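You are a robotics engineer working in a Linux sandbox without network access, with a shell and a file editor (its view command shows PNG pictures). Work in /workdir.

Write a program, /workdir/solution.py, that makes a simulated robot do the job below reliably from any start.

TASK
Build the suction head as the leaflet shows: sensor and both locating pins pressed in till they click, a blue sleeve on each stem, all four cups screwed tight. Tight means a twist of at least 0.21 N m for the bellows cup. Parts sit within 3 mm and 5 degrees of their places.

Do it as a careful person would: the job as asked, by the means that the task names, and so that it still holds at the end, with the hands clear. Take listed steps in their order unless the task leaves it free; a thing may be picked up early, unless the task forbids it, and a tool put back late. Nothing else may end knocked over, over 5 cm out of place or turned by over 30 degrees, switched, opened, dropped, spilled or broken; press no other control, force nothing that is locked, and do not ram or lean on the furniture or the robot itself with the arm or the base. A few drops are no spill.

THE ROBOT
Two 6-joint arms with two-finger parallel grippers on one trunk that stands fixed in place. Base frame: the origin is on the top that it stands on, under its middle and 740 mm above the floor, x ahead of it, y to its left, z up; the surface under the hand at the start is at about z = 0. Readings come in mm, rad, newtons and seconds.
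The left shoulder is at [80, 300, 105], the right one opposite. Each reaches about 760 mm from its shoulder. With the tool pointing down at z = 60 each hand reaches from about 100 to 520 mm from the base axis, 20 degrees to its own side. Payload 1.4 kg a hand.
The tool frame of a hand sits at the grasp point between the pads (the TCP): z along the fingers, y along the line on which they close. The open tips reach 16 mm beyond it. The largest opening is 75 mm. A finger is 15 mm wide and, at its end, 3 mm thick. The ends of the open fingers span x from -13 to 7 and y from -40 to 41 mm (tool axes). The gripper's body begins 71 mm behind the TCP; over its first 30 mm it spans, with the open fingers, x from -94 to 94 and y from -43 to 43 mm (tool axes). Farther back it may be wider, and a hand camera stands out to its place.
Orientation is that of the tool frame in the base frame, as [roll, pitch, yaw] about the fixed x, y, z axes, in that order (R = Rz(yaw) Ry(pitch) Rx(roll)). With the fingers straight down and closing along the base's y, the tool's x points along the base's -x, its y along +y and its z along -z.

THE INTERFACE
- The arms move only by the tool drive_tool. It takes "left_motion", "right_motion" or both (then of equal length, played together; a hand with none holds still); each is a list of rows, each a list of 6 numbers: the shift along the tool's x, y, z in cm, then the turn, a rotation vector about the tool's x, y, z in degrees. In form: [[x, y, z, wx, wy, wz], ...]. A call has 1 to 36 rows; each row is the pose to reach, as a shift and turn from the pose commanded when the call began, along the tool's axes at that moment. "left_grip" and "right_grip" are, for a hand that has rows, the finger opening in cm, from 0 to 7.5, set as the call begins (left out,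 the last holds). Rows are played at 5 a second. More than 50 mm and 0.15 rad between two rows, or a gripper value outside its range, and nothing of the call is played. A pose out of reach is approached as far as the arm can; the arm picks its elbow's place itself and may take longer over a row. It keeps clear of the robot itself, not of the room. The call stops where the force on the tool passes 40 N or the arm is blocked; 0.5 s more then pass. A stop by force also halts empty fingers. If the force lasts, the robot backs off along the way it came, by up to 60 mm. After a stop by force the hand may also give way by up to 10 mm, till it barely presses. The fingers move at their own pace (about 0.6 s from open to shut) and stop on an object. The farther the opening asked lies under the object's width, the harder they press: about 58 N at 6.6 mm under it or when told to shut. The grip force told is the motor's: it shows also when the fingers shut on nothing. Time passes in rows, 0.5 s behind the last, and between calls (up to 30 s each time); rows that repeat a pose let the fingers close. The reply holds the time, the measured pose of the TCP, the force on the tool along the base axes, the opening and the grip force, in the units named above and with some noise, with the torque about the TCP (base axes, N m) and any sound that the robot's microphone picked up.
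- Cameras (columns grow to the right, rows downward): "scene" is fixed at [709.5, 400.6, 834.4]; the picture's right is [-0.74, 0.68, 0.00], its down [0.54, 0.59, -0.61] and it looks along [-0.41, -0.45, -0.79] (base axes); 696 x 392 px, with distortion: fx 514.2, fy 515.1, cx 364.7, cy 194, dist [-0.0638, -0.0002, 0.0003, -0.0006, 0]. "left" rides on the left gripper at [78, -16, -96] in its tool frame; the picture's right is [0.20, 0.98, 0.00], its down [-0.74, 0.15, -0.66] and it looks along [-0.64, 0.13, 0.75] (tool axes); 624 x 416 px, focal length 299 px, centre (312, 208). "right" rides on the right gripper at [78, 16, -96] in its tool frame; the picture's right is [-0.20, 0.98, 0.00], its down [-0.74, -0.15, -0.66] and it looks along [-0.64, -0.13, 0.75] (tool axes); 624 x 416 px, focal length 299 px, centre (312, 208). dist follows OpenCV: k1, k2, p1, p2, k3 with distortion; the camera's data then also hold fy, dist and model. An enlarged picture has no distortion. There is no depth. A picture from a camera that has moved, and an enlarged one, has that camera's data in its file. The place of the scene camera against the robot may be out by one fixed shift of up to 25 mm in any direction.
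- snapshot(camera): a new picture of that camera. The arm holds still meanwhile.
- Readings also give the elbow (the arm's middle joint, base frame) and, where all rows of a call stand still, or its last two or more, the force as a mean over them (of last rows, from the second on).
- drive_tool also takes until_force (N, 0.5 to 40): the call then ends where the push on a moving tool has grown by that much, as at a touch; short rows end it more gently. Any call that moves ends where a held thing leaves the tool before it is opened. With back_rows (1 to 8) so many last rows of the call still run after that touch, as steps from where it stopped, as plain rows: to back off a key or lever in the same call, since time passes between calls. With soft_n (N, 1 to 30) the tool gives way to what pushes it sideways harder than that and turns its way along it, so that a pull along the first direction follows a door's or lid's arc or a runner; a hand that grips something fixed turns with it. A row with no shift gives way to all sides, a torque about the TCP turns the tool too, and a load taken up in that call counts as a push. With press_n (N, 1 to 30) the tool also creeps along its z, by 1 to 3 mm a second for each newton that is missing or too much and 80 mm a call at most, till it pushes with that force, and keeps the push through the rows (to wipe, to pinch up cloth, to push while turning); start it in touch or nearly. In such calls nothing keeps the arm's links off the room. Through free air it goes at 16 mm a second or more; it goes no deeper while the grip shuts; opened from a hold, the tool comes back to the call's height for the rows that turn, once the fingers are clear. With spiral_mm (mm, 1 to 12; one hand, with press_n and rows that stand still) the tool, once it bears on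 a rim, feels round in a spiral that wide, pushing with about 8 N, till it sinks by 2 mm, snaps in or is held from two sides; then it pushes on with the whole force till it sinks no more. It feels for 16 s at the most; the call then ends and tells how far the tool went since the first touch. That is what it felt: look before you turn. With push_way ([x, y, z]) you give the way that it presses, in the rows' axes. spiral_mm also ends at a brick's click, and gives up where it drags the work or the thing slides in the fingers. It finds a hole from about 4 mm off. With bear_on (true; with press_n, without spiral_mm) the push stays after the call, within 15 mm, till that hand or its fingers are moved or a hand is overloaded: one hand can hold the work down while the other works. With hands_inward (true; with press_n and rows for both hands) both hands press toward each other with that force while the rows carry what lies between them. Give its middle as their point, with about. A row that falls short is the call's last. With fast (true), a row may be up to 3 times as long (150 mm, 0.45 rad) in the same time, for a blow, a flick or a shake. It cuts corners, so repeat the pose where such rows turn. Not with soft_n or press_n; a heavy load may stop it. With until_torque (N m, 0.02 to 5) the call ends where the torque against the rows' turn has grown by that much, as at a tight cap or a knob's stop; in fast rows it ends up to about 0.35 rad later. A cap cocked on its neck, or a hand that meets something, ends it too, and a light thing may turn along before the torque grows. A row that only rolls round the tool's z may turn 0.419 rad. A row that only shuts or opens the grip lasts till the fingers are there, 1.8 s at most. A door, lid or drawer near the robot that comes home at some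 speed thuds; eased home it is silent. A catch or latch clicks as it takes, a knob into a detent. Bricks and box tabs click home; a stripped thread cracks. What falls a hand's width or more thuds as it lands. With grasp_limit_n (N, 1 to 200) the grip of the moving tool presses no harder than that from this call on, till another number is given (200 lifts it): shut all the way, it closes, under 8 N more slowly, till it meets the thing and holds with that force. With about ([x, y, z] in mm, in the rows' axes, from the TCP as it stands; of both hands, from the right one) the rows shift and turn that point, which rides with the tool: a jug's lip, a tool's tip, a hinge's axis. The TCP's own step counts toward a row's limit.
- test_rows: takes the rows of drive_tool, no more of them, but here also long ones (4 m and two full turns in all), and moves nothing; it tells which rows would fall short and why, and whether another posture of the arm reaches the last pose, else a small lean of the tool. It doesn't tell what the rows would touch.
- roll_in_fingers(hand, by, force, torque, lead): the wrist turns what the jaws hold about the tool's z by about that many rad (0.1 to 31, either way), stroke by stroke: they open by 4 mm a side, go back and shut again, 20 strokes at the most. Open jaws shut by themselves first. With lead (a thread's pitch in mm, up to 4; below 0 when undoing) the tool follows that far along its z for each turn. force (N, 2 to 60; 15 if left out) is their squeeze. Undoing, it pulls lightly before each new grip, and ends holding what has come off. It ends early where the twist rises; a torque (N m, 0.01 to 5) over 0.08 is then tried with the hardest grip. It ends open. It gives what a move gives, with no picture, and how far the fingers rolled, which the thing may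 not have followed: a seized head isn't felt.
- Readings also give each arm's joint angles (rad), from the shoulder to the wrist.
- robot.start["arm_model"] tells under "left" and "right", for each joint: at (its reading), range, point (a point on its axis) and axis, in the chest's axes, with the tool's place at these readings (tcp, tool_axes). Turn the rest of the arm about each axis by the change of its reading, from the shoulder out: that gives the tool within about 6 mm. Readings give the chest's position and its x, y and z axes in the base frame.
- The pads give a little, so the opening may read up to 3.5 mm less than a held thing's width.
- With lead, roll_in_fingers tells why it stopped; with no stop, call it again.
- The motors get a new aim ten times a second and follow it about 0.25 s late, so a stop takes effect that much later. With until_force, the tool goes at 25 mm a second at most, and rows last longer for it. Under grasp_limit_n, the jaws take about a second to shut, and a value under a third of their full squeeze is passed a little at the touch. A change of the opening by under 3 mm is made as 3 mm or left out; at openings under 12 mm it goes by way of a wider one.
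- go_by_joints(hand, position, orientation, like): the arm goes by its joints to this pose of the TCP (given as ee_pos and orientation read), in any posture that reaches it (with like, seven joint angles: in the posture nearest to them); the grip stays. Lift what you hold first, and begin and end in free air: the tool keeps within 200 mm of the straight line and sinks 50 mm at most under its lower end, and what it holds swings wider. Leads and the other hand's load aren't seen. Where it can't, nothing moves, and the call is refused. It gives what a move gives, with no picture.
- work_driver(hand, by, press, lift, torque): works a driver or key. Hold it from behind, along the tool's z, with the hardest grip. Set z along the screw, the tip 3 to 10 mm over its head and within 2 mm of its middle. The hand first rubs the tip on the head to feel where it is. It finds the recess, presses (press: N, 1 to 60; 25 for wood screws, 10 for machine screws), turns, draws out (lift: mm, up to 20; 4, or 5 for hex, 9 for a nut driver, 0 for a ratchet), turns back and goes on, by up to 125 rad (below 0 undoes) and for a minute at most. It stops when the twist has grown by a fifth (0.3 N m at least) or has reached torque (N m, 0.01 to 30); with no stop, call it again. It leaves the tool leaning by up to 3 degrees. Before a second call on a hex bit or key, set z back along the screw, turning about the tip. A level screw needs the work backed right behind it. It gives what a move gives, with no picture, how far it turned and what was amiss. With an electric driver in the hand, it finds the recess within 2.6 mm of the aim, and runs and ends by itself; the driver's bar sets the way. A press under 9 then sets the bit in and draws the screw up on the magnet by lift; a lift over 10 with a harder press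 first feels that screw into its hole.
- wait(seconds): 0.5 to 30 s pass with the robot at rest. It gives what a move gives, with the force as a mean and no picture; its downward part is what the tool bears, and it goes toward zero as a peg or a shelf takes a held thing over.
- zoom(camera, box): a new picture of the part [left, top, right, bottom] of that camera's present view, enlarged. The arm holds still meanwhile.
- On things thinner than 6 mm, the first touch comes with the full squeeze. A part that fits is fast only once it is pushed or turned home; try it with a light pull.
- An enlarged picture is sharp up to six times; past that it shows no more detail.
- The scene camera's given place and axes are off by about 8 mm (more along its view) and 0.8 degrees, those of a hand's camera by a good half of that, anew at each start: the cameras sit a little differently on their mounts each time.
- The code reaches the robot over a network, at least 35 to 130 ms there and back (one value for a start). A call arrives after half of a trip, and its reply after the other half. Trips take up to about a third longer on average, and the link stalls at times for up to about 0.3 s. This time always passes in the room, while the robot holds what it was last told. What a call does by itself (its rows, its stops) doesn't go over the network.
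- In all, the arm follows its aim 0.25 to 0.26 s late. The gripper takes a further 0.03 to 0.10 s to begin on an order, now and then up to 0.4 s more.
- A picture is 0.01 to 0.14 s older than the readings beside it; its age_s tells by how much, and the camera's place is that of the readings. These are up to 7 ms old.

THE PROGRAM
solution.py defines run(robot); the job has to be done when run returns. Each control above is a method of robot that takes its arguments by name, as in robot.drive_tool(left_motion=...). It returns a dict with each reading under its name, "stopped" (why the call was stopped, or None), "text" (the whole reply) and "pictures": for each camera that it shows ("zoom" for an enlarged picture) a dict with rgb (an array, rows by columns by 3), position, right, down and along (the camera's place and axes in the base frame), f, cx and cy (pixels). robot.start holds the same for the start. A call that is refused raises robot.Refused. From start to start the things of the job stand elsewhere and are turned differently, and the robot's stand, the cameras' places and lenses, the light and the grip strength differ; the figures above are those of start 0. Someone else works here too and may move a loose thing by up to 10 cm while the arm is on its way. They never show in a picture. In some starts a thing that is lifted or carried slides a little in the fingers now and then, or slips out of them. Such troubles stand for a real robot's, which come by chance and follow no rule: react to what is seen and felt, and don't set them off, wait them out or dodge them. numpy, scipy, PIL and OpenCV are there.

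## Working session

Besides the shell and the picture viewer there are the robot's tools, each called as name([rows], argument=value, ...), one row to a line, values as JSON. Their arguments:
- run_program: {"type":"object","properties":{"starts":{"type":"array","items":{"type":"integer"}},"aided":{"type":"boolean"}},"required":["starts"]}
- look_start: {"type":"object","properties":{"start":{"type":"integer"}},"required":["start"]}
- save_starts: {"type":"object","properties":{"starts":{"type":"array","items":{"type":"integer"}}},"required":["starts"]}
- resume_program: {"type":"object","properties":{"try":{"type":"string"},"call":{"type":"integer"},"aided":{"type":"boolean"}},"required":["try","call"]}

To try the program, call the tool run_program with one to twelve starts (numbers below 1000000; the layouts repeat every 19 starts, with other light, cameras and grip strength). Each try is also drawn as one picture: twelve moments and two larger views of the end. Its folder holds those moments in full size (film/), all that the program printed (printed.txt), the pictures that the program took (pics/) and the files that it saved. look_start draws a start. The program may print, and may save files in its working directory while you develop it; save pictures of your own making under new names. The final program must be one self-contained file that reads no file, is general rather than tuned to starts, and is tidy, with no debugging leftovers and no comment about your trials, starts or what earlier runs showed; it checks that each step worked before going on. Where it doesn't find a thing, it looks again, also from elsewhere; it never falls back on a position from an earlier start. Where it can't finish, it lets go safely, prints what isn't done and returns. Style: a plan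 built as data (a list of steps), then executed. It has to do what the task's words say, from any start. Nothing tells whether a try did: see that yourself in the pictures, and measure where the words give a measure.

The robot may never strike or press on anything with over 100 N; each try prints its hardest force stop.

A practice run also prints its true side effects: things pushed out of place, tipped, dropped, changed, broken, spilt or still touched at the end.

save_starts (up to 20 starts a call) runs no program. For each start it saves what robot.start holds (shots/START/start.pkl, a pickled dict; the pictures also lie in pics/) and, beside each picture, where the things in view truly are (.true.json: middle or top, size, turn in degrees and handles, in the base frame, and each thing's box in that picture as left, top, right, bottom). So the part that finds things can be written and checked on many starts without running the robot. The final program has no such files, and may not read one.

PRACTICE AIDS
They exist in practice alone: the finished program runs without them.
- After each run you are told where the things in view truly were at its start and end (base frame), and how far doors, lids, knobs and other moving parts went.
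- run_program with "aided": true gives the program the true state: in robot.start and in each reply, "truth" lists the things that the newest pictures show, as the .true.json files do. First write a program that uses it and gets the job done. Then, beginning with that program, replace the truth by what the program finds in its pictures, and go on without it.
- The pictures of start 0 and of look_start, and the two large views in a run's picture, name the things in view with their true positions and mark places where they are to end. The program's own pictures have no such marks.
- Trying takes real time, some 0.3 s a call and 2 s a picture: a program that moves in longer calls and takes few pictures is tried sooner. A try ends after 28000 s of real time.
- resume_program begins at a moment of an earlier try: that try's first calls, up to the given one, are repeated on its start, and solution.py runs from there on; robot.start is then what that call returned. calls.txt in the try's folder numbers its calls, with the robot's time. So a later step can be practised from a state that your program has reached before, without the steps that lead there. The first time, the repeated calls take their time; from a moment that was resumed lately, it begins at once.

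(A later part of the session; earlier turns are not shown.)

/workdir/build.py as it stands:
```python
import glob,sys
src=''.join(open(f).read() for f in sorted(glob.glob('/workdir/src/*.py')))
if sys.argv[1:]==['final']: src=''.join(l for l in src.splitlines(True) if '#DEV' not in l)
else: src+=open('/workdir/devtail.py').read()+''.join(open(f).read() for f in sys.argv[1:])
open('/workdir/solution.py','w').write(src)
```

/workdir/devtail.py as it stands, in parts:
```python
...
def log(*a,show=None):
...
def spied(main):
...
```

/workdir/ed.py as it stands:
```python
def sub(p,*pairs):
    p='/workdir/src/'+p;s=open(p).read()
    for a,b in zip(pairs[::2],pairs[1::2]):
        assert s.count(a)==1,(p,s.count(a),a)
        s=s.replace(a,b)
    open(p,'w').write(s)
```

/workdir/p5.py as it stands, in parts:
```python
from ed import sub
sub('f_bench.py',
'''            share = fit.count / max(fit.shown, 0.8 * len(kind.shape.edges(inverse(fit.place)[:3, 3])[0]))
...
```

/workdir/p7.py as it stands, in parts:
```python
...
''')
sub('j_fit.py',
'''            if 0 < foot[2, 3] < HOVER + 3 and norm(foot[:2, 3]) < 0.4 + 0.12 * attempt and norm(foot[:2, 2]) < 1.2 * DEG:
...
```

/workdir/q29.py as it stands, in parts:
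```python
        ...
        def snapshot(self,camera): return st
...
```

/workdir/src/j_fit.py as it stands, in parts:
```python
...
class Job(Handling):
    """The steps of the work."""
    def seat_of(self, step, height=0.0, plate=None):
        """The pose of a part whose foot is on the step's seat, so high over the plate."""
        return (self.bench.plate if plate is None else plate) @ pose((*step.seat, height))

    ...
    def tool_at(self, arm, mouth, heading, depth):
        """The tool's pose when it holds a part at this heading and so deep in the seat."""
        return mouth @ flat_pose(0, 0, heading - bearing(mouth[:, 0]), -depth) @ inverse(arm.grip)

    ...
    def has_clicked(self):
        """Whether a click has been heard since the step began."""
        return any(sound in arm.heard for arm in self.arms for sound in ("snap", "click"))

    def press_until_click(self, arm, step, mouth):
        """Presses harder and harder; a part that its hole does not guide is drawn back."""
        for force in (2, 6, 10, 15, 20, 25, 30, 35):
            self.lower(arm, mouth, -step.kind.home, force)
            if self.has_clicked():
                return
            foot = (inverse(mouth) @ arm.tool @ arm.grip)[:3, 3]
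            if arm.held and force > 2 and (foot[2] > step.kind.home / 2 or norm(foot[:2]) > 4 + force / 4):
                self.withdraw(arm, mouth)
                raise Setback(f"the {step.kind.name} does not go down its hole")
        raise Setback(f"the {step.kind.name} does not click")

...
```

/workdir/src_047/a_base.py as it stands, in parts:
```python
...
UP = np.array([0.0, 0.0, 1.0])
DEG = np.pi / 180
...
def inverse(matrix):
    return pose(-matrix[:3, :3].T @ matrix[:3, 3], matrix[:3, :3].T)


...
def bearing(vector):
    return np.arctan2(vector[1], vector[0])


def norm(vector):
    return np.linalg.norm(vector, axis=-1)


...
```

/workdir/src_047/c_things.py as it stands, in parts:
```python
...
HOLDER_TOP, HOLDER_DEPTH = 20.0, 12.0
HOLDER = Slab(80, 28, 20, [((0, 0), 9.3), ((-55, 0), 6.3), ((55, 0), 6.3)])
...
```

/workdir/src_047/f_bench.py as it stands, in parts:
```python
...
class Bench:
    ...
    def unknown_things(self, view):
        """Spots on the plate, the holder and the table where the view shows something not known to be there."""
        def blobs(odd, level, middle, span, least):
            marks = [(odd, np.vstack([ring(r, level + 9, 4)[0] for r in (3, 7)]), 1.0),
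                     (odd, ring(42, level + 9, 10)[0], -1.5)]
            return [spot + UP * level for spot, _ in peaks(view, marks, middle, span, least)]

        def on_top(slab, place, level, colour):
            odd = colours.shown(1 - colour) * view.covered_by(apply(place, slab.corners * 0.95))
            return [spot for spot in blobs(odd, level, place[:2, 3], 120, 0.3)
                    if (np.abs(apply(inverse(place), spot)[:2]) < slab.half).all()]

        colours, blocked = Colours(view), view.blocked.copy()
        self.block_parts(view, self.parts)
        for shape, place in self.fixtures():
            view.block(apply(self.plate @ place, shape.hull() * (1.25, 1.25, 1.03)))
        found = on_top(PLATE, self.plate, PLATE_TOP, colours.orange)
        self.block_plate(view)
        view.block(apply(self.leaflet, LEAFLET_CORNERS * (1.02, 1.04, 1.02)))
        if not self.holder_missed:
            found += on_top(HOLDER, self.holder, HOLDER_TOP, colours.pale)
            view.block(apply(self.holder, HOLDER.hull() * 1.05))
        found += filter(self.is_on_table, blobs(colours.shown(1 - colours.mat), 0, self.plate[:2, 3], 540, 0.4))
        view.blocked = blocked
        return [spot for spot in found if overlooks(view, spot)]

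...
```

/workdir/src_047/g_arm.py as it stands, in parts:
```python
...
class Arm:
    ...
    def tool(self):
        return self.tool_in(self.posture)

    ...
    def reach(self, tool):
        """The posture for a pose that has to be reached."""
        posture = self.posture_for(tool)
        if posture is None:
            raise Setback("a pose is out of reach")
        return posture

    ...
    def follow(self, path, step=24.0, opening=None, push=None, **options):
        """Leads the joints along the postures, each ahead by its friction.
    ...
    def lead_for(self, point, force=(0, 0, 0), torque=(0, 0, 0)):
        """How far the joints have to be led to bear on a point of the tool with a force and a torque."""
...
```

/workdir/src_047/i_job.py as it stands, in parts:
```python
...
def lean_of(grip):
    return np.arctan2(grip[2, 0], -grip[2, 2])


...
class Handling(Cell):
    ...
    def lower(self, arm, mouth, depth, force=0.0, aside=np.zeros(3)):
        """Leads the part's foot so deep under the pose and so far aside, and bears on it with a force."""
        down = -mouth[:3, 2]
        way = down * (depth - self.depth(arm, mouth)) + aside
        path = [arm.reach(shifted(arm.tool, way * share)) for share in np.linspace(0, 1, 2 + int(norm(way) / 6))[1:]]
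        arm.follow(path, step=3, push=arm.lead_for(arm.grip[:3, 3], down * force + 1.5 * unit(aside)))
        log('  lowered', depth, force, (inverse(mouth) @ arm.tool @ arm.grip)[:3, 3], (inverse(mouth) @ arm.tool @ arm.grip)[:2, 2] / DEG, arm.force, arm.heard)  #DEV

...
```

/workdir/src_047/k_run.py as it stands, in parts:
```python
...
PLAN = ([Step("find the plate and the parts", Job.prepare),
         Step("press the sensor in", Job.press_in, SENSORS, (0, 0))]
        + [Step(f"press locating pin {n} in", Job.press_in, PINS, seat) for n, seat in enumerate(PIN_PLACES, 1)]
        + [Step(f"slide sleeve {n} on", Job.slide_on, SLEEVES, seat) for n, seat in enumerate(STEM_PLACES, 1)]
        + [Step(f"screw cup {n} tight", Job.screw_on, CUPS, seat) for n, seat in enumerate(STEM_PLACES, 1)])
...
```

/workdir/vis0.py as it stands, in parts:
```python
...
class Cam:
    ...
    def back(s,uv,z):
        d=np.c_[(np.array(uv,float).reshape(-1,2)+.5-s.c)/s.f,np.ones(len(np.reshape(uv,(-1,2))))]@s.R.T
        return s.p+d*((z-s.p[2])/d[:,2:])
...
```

```bash
cd /workdir && cp -r src src_055 && python - <<'E'
import ed
ed.sub('j_fit.py',
'''    def press_until_click(self, arm, step, mouth):
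        """Presses harder and harder; a part that its hole does not guide is drawn back."""
        for force in (2, 6, 10, 15, 20, 25, 30, 35):
            self.lower(arm, mouth, -step.kind.home, force)
            if self.has_clicked():
                return
''',
'''    def bear_down(self, arm, step, mouth, force):
        """Leads the part upright to the bottom of its hole, and bears on it with a force."""
        home = self.tool_at(arm, mouth, bearing((arm.tool @ arm.grip)[:, 0]), -step.kind.home)
        arm.follow([arm.reach(home)], step=3, push=arm.lead_for(arm.grip[:3, 3], -force * UP))
        log('  bore', force, (inverse(mouth) @ arm.tool @ arm.grip)[:3, 3], (inverse(mouth) @ arm.tool @ arm.grip)[:2, 2] / DEG, arm.force, arm.heard)  #DEV

    def press_until_click(self, arm, step, mouth):
        """Presses harder and harder, then sets the part straight; one that its hole does not guide is drawn back."""
        for force in (2, 6, 10, 15, 20, 25, 30, 35):
            self.bear_down(arm, step, mouth, force)
            if self.has_clicked():
                return self.bear_down(arm, step, mouth, 2)
''')
ed.sub('f_bench.py',
'''        if not self.holder_missed:
            found += on_top(HOLDER, self.holder, HOLDER_TOP, colours.pale)
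''',
'''        if not self.holder_missed:
            if all(part.doubt <= 2 for part in self.parts if part.slot is not None):
                found += on_top(HOLDER, self.holder, HOLDER_TOP, colours.pale)
''')
E
cat > dv9.py <<'E'
QUIET[0]=True
del PLAN[4:]
_bear=Job.bear_down;_leave=Job.leave
def truth(self,arm,step):
    r=self.robot.snapshot(camera=arm.hand);at=self.seat_of(step)[:3,3]
    t=[t for t in r['truth'] if ('pin' in t['name'] or 'sensor' in t['name']) and norm(np.array(t['centre'])[:2]-at[:2])<15 and t['centre'][2]>60]
    return (t[0]['tilt'],int(t[0]['centre'][2])) if t else None
def est(arm,mouth):
    f=inverse(mouth)@arm.tool@arm.grip
    return f'{norm(f[:2,2])/DEG:.1f}/{norm(f[:2,3]):.1f}'
def bear(self,arm,step,mouth,force):
    _bear(self,arm,step,mouth,force)
    if self.has_clicked(): SAY[0]+=f' F{force} {est(arm,mouth)} {truth(self,arm,step)}'
def leave(self,arm,step,mouth):
    _leave(self,arm,step,mouth)
    print(f'{step.kind.name[:3]} L{lean_of(arm.grip)/DEG:.0f}',SAY[0],'left',truth(self,arm,step));SAY[0]=''
SAY=['']
Job.bear_down=bear;Job.leave=leave
run=spied(run)
E
python build.py dv9.py; grep -h "snap" runs/062*/log.txt | awk '{print $4}' | tr '\n' ' '
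```

```text
20 15 15 25 15 15 30 15 15 15 15 15 20 15 20 25 10 15 
```

run_program(starts=[474,101,232,403,411,416,472,418], aided=true)

```text
start 474: the program ran to its end; ended at 325 s after 192 calls; force stops 0; side effects: none; picture: runs/063_start474/film.png
truly, at the start (base frame, mm): spacer sleeve middle [353.0, 398.0, 11.0], turned -63.0 degrees; spacer sleeve middle [207.0, 326.0, 11.0], turned -89.0 degrees; spacer sleeve middle [147.0, 101.0, 11.0], turned -73.0 degrees; spacer sleeve middle [226.0, 30.0, 11.0], turned -84.0 degrees; bellows cup middle [231.0, 470.0, 19.0], turned 172.0 degrees; bellows cup middle [297.0, 490.0, 19.0], turned -166.0 degrees; bellows cup middle [143.0, 47.0, 19.0], turned -147.0 degrees; bellows cup middle [438.0, -49.0, 19.0], turned 169.0 degrees; locating pin middle [413.0, 131.0, 37.0], turned -163.0 degrees; locating pin middle [445.0, 26.0, 37.0], turned -163.0 degrees; part sensor middle [429.0, 79.0, 36.0], turned -163.0 degrees; leaflet middle [594.0, 286.0, 133.0], turned -89.0 degrees; pin holder middle [429.0, 79.0, 10.0], turned -73.0 degrees
truly, at the end (base frame, mm): spacer sleeve middle [353.0, 398.0, 11.0], turned -63.0 degrees; spacer sleeve middle [147.0, 101.0, 11.0], turned -73.0 degrees; spacer sleeve middle [226.0, 30.0, 11.0], turned -84.0 degrees; bellows cup middle [231.0, 470.0, 19.0], turned 172.0 degrees; bellows cup middle [143.0, 47.0, 19.0], turned -147.0 degrees; bellows cup middle [438.0, -49.0, 19.0], turned 169.0 degrees; locating pin middle [276.0, 210.0, 75.0], turned 83.0 degrees; locating pin middle [360.0, 210.0, 75.0], turned -32.0 degrees; part sensor middle [318.0, 210.0, 74.0], turned 169.0 degrees; leaflet middle [594.0, 286.0, 133.0], turned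 -89.0 degrees; pin holder middle [429.0, 79.0, 10.0], turned -73.0 degrees
sen L1  F25 0.2/1.6 (1, 74) F2 0.1/1.7 (1, 74) left (0, 74)
loc L-0  F10 0.2/1.0 (1, 75) F2 0.2/0.2 (1, 75) left (1, 75)
loc L0  F15 0.0/1.0 (0, 75) F2 0.1/0.5 (0, 75) left (0, 75)
The suction head is built.
cpu 43 calls 192

start 101: the program ran to its end; ended at 314 s after 188 calls; force stops 0; side effects: none; picture: runs/063_start101/film.png
truly, at the start (base frame, mm): spacer sleeve middle [273.0, -99.0, 11.0], turned -34.0 degrees; spacer sleeve middle [360.0, -63.0, 11.0], turned -21.0 degrees; spacer sleeve middle [377.0, -381.0, 11.0], turned -45.0 degrees; spacer sleeve middle [445.0, -405.0, 11.0], turned -19.0 degrees; bellows cup middle [231.0, 4.0, 19.0], turned -97.0 degrees; bellows cup middle [70.0, -73.0, 19.0], turned -151.0 degrees; bellows cup middle [463.0, -456.0, 19.0], turned -140.0 degrees; locating pin middle [520.0, -202.0, 37.0], turned -134.0 degrees; locating pin middle [599.0, -279.0, 37.0], turned -134.0 degrees; part sensor middle [559.0, -241.0, 36.0], turned -134.0 degrees; pin holder middle [559.0, -241.0, 10.0], turned -44.0 degrees; leaflet middle [503.0, 33.0, 133.0], turned -47.0 degrees
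truly, at the end (base frame, mm): spacer sleeve middle [273.0, -99.0, 11.0], turned -34.0 degrees; spacer sleeve middle [360.0, -63.0, 11.0], turned -21.0 degrees; spacer sleeve middle [377.0, -381.0, 11.0], turned -45.0 degrees; spacer sleeve middle [445.0, -405.0, 11.0], turned -19.0 degrees; bellows cup middle [231.0, 4.0, 19.0], turned -97.0 degrees; bellows cup middle [70.0, -73.0, 19.0], turned -151.0 degrees; bellows cup middle [463.0, -456.0, 19.0], turned -140.0 degrees; bellows cup middle [525.0, -422.0, 19.0], turned -144.0 degrees; locating pin middle [330.0, -222.0, 75.0], turned -3.0 degrees; locating pin middle [389.0, -163.0, 75.0], turned -126.0 degrees; part sensor middle [359.0, -192.0, 74.0], turned -92.0 degrees; leaflet middle [503.0, 33.0, 133.0], turned -47.0 degrees
! slid [-0.07 -0.25 -2.17] [0.21 1.01] 0.71 0.74 #49
sen L-13  F25 1.0/2.4 (1, 74) F2 0.1/0.8 (0, 74) left (0, 74)
loc L-14  F10 0.5/1.5 (0, 75) F2 0.1/0.3 (0, 75) left (0, 75)
loc L36  F15 0.9/3.0 (0, 75) F2 0.1/1.3 (0, 75) left (0, 75)
The suction head is built.
cpu 59 calls 188

start 232: the program ran to its end; ended at 621 s after 403 calls; force stops 0; side effects: none; picture: runs/063_start232/film.png
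truly, at the start (base frame, mm): spacer sleeve middle [307.0, 236.0, 11.0], turned -95.0 degrees; spacer sleeve middle [338.0, 291.0, 11.0], turned -123.0 degrees; spacer sleeve middle [235.0, 20.0, 11.0], turned -50.0 degrees; bellows cup middle [251.0, 243.0, 19.0], turned 142.0 degrees; bellows cup middle [426.0, 267.0, 19.0], turned -165.0 degrees; bellows cup middle [294.0, -210.0, 19.0], turned -169.0 degrees; locating pin middle [430.0, -124.0, 37.0], turned 150.0 degrees; locating pin middle [374.0, -219.0, 37.0], turned 150.0 degrees; part sensor middle [402.0, -171.0, 36.0], turned 150.0 degrees; pin holder middle [402.0, -171.0, 10.0], turned -120.0 degrees; leaflet middle [566.0, 223.0, 133.0], turned -90.0 degrees
truly, at the end (base frame, mm): spacer sleeve middle [307.0, 236.0, 11.0], turned -95.0 degrees; spacer sleeve middle [338.0, 291.0, 11.0], turned -123.0 degrees; spacer sleeve middle [105.0, -21.0, 11.0], turned -86.0 degrees; spacer sleeve middle [235.0, 20.0, 11.0], turned -50.0 degrees; bellows cup middle [251.0, 243.0, 19.0], turned 142.0 degrees; bellows cup middle [426.0, 267.0, 19.0], turned -165.0 degrees; bellows cup middle [294.0, -210.0, 19.0], turned -169.0 degrees; bellows cup middle [212.0, -161.0, 19.0], turned -148.0 degrees; locating pin middle [360.0, 110.0, 75.0], turned 139.0 degrees; locating pin middle [276.0, 110.0, 75.0], turned 1.0 degrees; part sensor middle [318.0, 110.0, 74.0], turned 130.0 degrees; leaflet middle [566.0, 223.0, 133.0], turned -90.0 degrees; pin holder middle [402.0, -171.0, 10.0], turned -120.0 degrees
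sen L-14  F20 1.4/3.2 (0, 74) F2 0.1/1.6 (0, 74) left (0, 74)
loc L-14  F15 1.1/1.7 (0, 75) F2 0.3/1.2 (0, 75) left (0, 75)
! missed locating pin
loc L-14  F15 0.9/2.2 (0, 75) F2 0.3/0.8 (0, 75) left (0, 75)
The suction head is built.
cpu 147 calls 403

start 403: the program ran to its end; ended at 359 s after 230 calls; force stops 0; side effects: none; picture: runs/063_start403/film.png
truly, at the start (base frame, mm): spacer sleeve middle [307.0, 236.0, 11.0], turned -95.0 degrees; spacer sleeve middle [338.0, 291.0, 11.0], turned -123.0 degrees; spacer sleeve middle [105.0, -21.0, 11.0], turned -86.0 degrees; spacer sleeve middle [235.0, 20.0, 11.0], turned -50.0 degrees; bellows cup middle [251.0, 243.0, 19.0], turned 142.0 degrees; bellows cup middle [426.0, 267.0, 19.0], turned -165.0 degrees; bellows cup middle [294.0, -210.0, 19.0], turned -169.0 degrees; bellows cup middle [212.0, -161.0, 19.0], turned -148.0 degrees; locating pin middle [430.0, -124.0, 37.0], turned 150.0 degrees; locating pin middle [374.0, -219.0, 37.0], turned 150.0 degrees; part sensor middle [402.0, -171.0, 36.0], turned 150.0 degrees; pin holder middle [402.0, -171.0, 10.0], turned -120.0 degrees; leaflet middle [566.0, 223.0, 133.0], turned -90.0 degrees
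truly, at the end (base frame, mm): spacer sleeve middle [307.0, 236.0, 11.0], turned -95.0 degrees; spacer sleeve middle [338.0, 291.0, 11.0], turned -123.0 degrees; spacer sleeve middle [105.0, -21.0, 11.0], turned -86.0 degrees; spacer sleeve middle [235.0, 20.0, 11.0], turned -50.0 degrees; bellows cup middle [251.0, 243.0, 19.0], turned 142.0 degrees; bellows cup middle [426.0, 267.0, 19.0], turned -165.0 degrees; bellows cup middle [294.0, -210.0, 19.0], turned -169.0 degrees; bellows cup middle [212.0, -161.0, 19.0], turned -148.0 degrees; locating pin middle [360.0, 110.0, 75.0], turned -142.0 degrees; locating pin middle [276.0, 110.0, 75.0], turned 169.0 degrees; part sensor middle [318.0, 110.0, 74.0], turned 151.0 degrees; pin holder middle [402.0, -172.0, 10.0], turned -120.0 degrees; leaflet middle [566.0, 223.0, 133.0], turned -90.0 degrees
sen L34  F25 1.4/5.0 (0, 74) F2 0.4/1.7 (0, 74) left (0, 74)
! set down [193.68 -52.65   0.  ] heading 110 tip 0
loc L0  F15 0.5/2.5 (0, 75) F2 0.1/0.3 (0, 75) left (0, 75)
SETBACK locating pin (0, 42) the right arm stopped: stopped in row 6 (right hand): the held thing left the tool; the commanded pose is now the measure
Trying again to press locating pin 2 in: the right arm stopped: stopped in row 6 (right hand): the held thing left the tool; the commanded pose is now the measured one.
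lost 0.00 [237.32  58.84 -13.18] 
loc L28  F10 0.2/2.0 (0, 75) F2 0.2/0.5 (0, 75) left (0, 75)
The suction head is built.
cpu 46 calls 230

start 411: the program ran to its end; ended at 240 s after 143 calls; force stops 0; side effects: none; picture: runs/063_start411/film.png
truly, at the start (base frame, mm): spacer sleeve middle [148.0, -184.0, 11.0], turned -84.0 degrees; spacer sleeve middle [292.0, -149.0, 11.0], turned -114.0 degrees; spacer sleeve middle [306.0, -356.0, 11.0], turned -84.0 degrees; spacer sleeve middle [351.0, -433.0, 11.0], turned -85.0 degrees; bellows cup middle [169.0, 5.0, 19.0], turned -170.0 degrees; bellows cup middle [372.0, 12.0, 19.0], turned 145.0 degrees; bellows cup middle [169.0, -429.0, 19.0], turned -162.0 degrees; bellows cup middle [259.0, -529.0, 19.0], turned 143.0 degrees; locating pin middle [472.0, -465.0, 37.0], turned 164.0 degrees; locating pin middle [440.0, -571.0, 37.0], turned 164.0 degrees; part sensor middle [456.0, -518.0, 36.0], turned 164.0 degrees; pin holder middle [456.0, -518.0, 10.0], turned -106.0 degrees
truly, at the end (base frame, mm): spacer sleeve middle [148.0, -184.0, 11.0], turned -84.0 degrees; spacer sleeve middle [292.0, -149.0, 11.0], turned -114.0 degrees; spacer sleeve middle [306.0, -356.0, 11.0], turned -84.0 degrees; spacer sleeve middle [351.0, -433.0, 11.0], turned -85.0 degrees; bellows cup middle [169.0, 5.0, 19.0], turned -170.0 degrees; bellows cup middle [372.0, 12.0, 19.0], turned 145.0 degrees; bellows cup middle [169.0, -429.0, 19.0], turned -162.0 degrees; bellows cup middle [259.0, -529.0, 19.0], turned 143.0 degrees; locating pin middle [326.0, -240.0, 75.0], turned -85.0 degrees; locating pin middle [410.0, -240.0, 75.0], turned -172.0 degrees; part sensor middle [368.0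, -240.0, 74.0], turned -174.0 degrees; pin holder middle [456.0, -518.0, 10.0], turned -106.0 degrees
! slid [-0.48 -0.04  0.16] [ 0.1 -2.9] 0.61 0.70 #22
sen L18  F20 0.2/1.6 (1, 74) F2 0.8/0.2 (1, 74) left (0, 74)
! other grasp 10 heading -22 slant 0 cost 7.81
loc L10  F10 0.5/0.6 (0, 75) F2 0.3/0.3 (0, 75) left (0, 75)
loc L21  F15 0.3/1.8 (1, 75) F2 0.1/0.1 (1, 75) left (1, 75)
The suction head is built.
cpu 23 calls 143

start 416: the program ran to its end; ended at 521 s after 328 calls; force stops 0; side effects: none; picture: runs/063_start416/film.png
truly, at the start (base frame, mm): spacer sleeve middle [404.0, 0.0, 11.0], turned -57.0 degrees; spacer sleeve middle [277.0, -118.0, 11.0], turned -121.0 degrees; spacer sleeve middle [229.0, -436.0, 11.0], turned -127.0 degrees; spacer sleeve middle [295.0, -363.0, 11.0], turned -62.0 degrees; bellows cup middle [166.0, -113.0, 19.0], turned -141.0 degrees; bellows cup middle [339.0, 28.0, 19.0], turned -163.0 degrees; bellows cup middle [293.0, -493.0, 19.0], turned 166.0 degrees; bellows cup middle [421.0, -391.0, 19.0], turned 173.0 degrees; locating pin middle [502.0, -442.0, 37.0], turned 173.0 degrees; locating pin middle [489.0, -551.0, 37.0], turned 173.0 degrees; part sensor middle [495.0, -496.0, 36.0], turned 173.0 degrees; pin holder middle [495.0, -496.0, 10.0], turned -97.0 degrees; leaflet middle [582.0, -66.0, 133.0], turned -92.0 degrees
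truly, at the end (base frame, mm): spacer sleeve middle [404.0, 0.0, 11.0], turned -57.0 degrees; spacer sleeve middle [277.0, -118.0, 11.0], turned -121.0 degrees; spacer sleeve middle [229.0, -436.0, 11.0], turned -127.0 degrees; spacer sleeve middle [295.0, -363.0, 11.0], turned -62.0 degrees; bellows cup middle [166.0, -113.0, 19.0], turned -141.0 degrees; bellows cup middle [339.0, 28.0, 19.0], turned -163.0 degrees; bellows cup middle [293.0, -493.0, 19.0], turned 166.0 degrees; bellows cup middle [421.0, -391.0, 19.0], turned 173.0 degrees; locating pin middle [326.0, -240.0, 75.0], turned -161.0 degrees; locating pin middle [410.0, -240.0, 75.0], turned -166.0 degrees; part sensor middle [368.0, -240.0, 74.0], turned -169.0 degrees; pin holder middle [495.0, -496.0, 10.0], turned -97.0 degrees
sen L20  F20 0.3/1.5 (0, 74) F2 0.1/0.6 (0, 74) left (0, 74)
loc L-0  F15 0.6/1.2 (0, 75) F2 0.1/1.0 (0, 75) left (0, 75)
SETBACK locating pin (0, 42) the right arm stopped: stopped in row 13 (right hand): the held thing left the tool; the commanded pose is now the measur
Trying again to press locating pin 2 in: the right arm stopped: stopped in row 13 (right hand): the held thing left the tool; the commanded pose is now the measured one.
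lost 0.00 [309.55  76.13 -10.1 ] 
loc L19  F15 0.5/1.2 (0, 75) F2 0.1/0.2 (0, 75) left (0, 75)
The suction head is built.
cpu 137 calls 328

start 472: the program ran to its end; ended at 348 s after 223 calls; force stops 0; side effects: none; picture: runs/063_start472/film.png
truly, at the start (base frame, mm): spacer sleeve middle [218.0, -185.0, 11.0], turned -41.0 degrees; spacer sleeve middle [156.0, -136.0, 11.0], turned -82.0 degrees; spacer sleeve middle [329.0, -302.0, 11.0], turned -56.0 degrees; spacer sleeve middle [368.0, -341.0, 11.0], turned -34.0 degrees; bellows cup middle [71.0, -103.0, 19.0], turned -111.0 degrees; bellows cup middle [169.0, 20.0, 19.0], turned -126.0 degrees; bellows cup middle [425.0, -510.0, 19.0], turned -168.0 degrees; bellows cup middle [509.0, -383.0, 19.0], turned -165.0 degrees; locating pin middle [553.0, -318.0, 37.0], turned -132.0 degrees; locating pin middle [635.0, -391.0, 37.0], turned -132.0 degrees; part sensor middle [594.0, -354.0, 36.0], turned -132.0 degrees; leaflet middle [456.0, -16.0, 133.0], turned -57.0 degrees
truly, at the end (base frame, mm): spacer sleeve middle [218.0, -185.0, 11.0], turned -41.0 degrees; spacer sleeve middle [156.0, -136.0, 11.0], turned -82.0 degrees; spacer sleeve middle [329.0, -302.0, 11.0], turned -56.0 degrees; spacer sleeve middle [368.0, -341.0, 11.0], turned -34.0 degrees; bellows cup middle [71.0, -103.0, 19.0], turned -111.0 degrees; bellows cup middle [169.0, 20.0, 19.0], turned -126.0 degrees; bellows cup middle [425.0, -510.0, 19.0], turned -168.0 degrees; bellows cup middle [509.0, -383.0, 19.0], turned -165.0 degrees; locating pin middle [330.0, -222.0, 75.0], turned -106.0 degrees; locating pin middle [389.0, -162.0, 75.0], turned -168.0 degrees; part sensor middle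 [359.0, -192.0, 74.0], turned -91.0 degrees; leaflet middle [456.0, -16.0, 133.0], turned -57.0 degrees; pin holder middle [593.0, -354.0, 10.0], turned -41.0 degrees
sen L27  F20 0.4/2.5 (0, 74) F2 0.4/0.9 (0, 74) left (0, 74)
loc L-14  F15 0.6/1.5 (0, 75) F2 0.0/0.5 (0, 75) left (0, 75)
loc L37  F15 0.4/1.5 (1, 75) F2 0.3/0.3 (1, 75) left (1, 75)
The suction head is built.
cpu 65 calls 223

start 418: the program ran to its end; ended at 243 s after 174 calls; force stops 0; side effects: none; picture: runs/063_start418/film.png
truly, at the start (base frame, mm): spacer sleeve middle [498.0, 76.0, 11.0], turned 171.0 degrees; spacer sleeve middle [538.0, -44.0, 11.0], turned -178.0 degrees; spacer sleeve middle [278.0, 68.0, 11.0], turned -176.0 degrees; spacer sleeve middle [211.0, 36.0, 11.0], turned -164.0 degrees; bellows cup middle [623.0, 10.0, 19.0], turned 122.0 degrees; bellows cup middle [616.0, -59.0, 19.0], turned 78.0 degrees; bellows cup middle [181.0, 94.0, 19.0], turned 69.0 degrees; bellows cup middle [87.0, 72.0, 19.0], turned 54.0 degrees; locating pin middle [260.0, -161.0, 37.0], turned 73.0 degrees; locating pin middle [154.0, -129.0, 37.0], turned 73.0 degrees; part sensor middle [207.0, -145.0, 36.0], turned 73.0 degrees; leaflet middle [436.0, -341.0, 133.0], turned -177.0 degrees; pin holder middle [207.0, -145.0, 10.0], turned 163.0 degrees
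truly, at the end (base frame, mm): spacer sleeve middle [498.0, 76.0, 11.0], turned 171.0 degrees; spacer sleeve middle [538.0, -44.0, 11.0], turned -178.0 degrees; spacer sleeve middle [278.0, 68.0, 11.0], turned -176.0 degrees; spacer sleeve middle [211.0, 36.0, 11.0], turned -164.0 degrees; bellows cup middle [623.0, 10.0, 19.0], turned 122.0 degrees; bellows cup middle [616.0, -59.0, 19.0], turned 78.0 degrees; bellows cup middle [181.0, 94.0, 19.0], turned 69.0 degrees; bellows cup middle [87.0, 72.0, 19.0], turned 54.0 degrees; locating pin middle [360.0, -110.0, 75.0], turned 54.0 degrees; locating pin middle [360.0, -26.0, 75.0], turned 137.0 degrees; part sensor middle [360.0, -68.0, 74.0], turned 94.0 degrees; pin holder middle [207.0, -145.0, 10.0], turned 163.0 degrees; leaflet middle [436.0, -341.0, 133.0], turned -177.0 degrees
sen L1  F25 0.7/1.8 (0, 74) F2 0.3/1.8 (0, 74) left (0, 74)
loc L-1  F15 0.2/1.9 (0, 75) F2 0.3/0.4 (0, 75) left (0, 75)
loc L0  F15 0.3/1.7 (0, 75) F2 0.3/0.2 (0, 75) left (0, 75)
The suction head is built.
cpu 29 calls 174
```

```bash
cd /workdir && python build.py final && python lint.py; cp solution.py final_064.py
```

```text
undefined []
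unused ['run']
unknown attrs []
lines 2462 long 0
```

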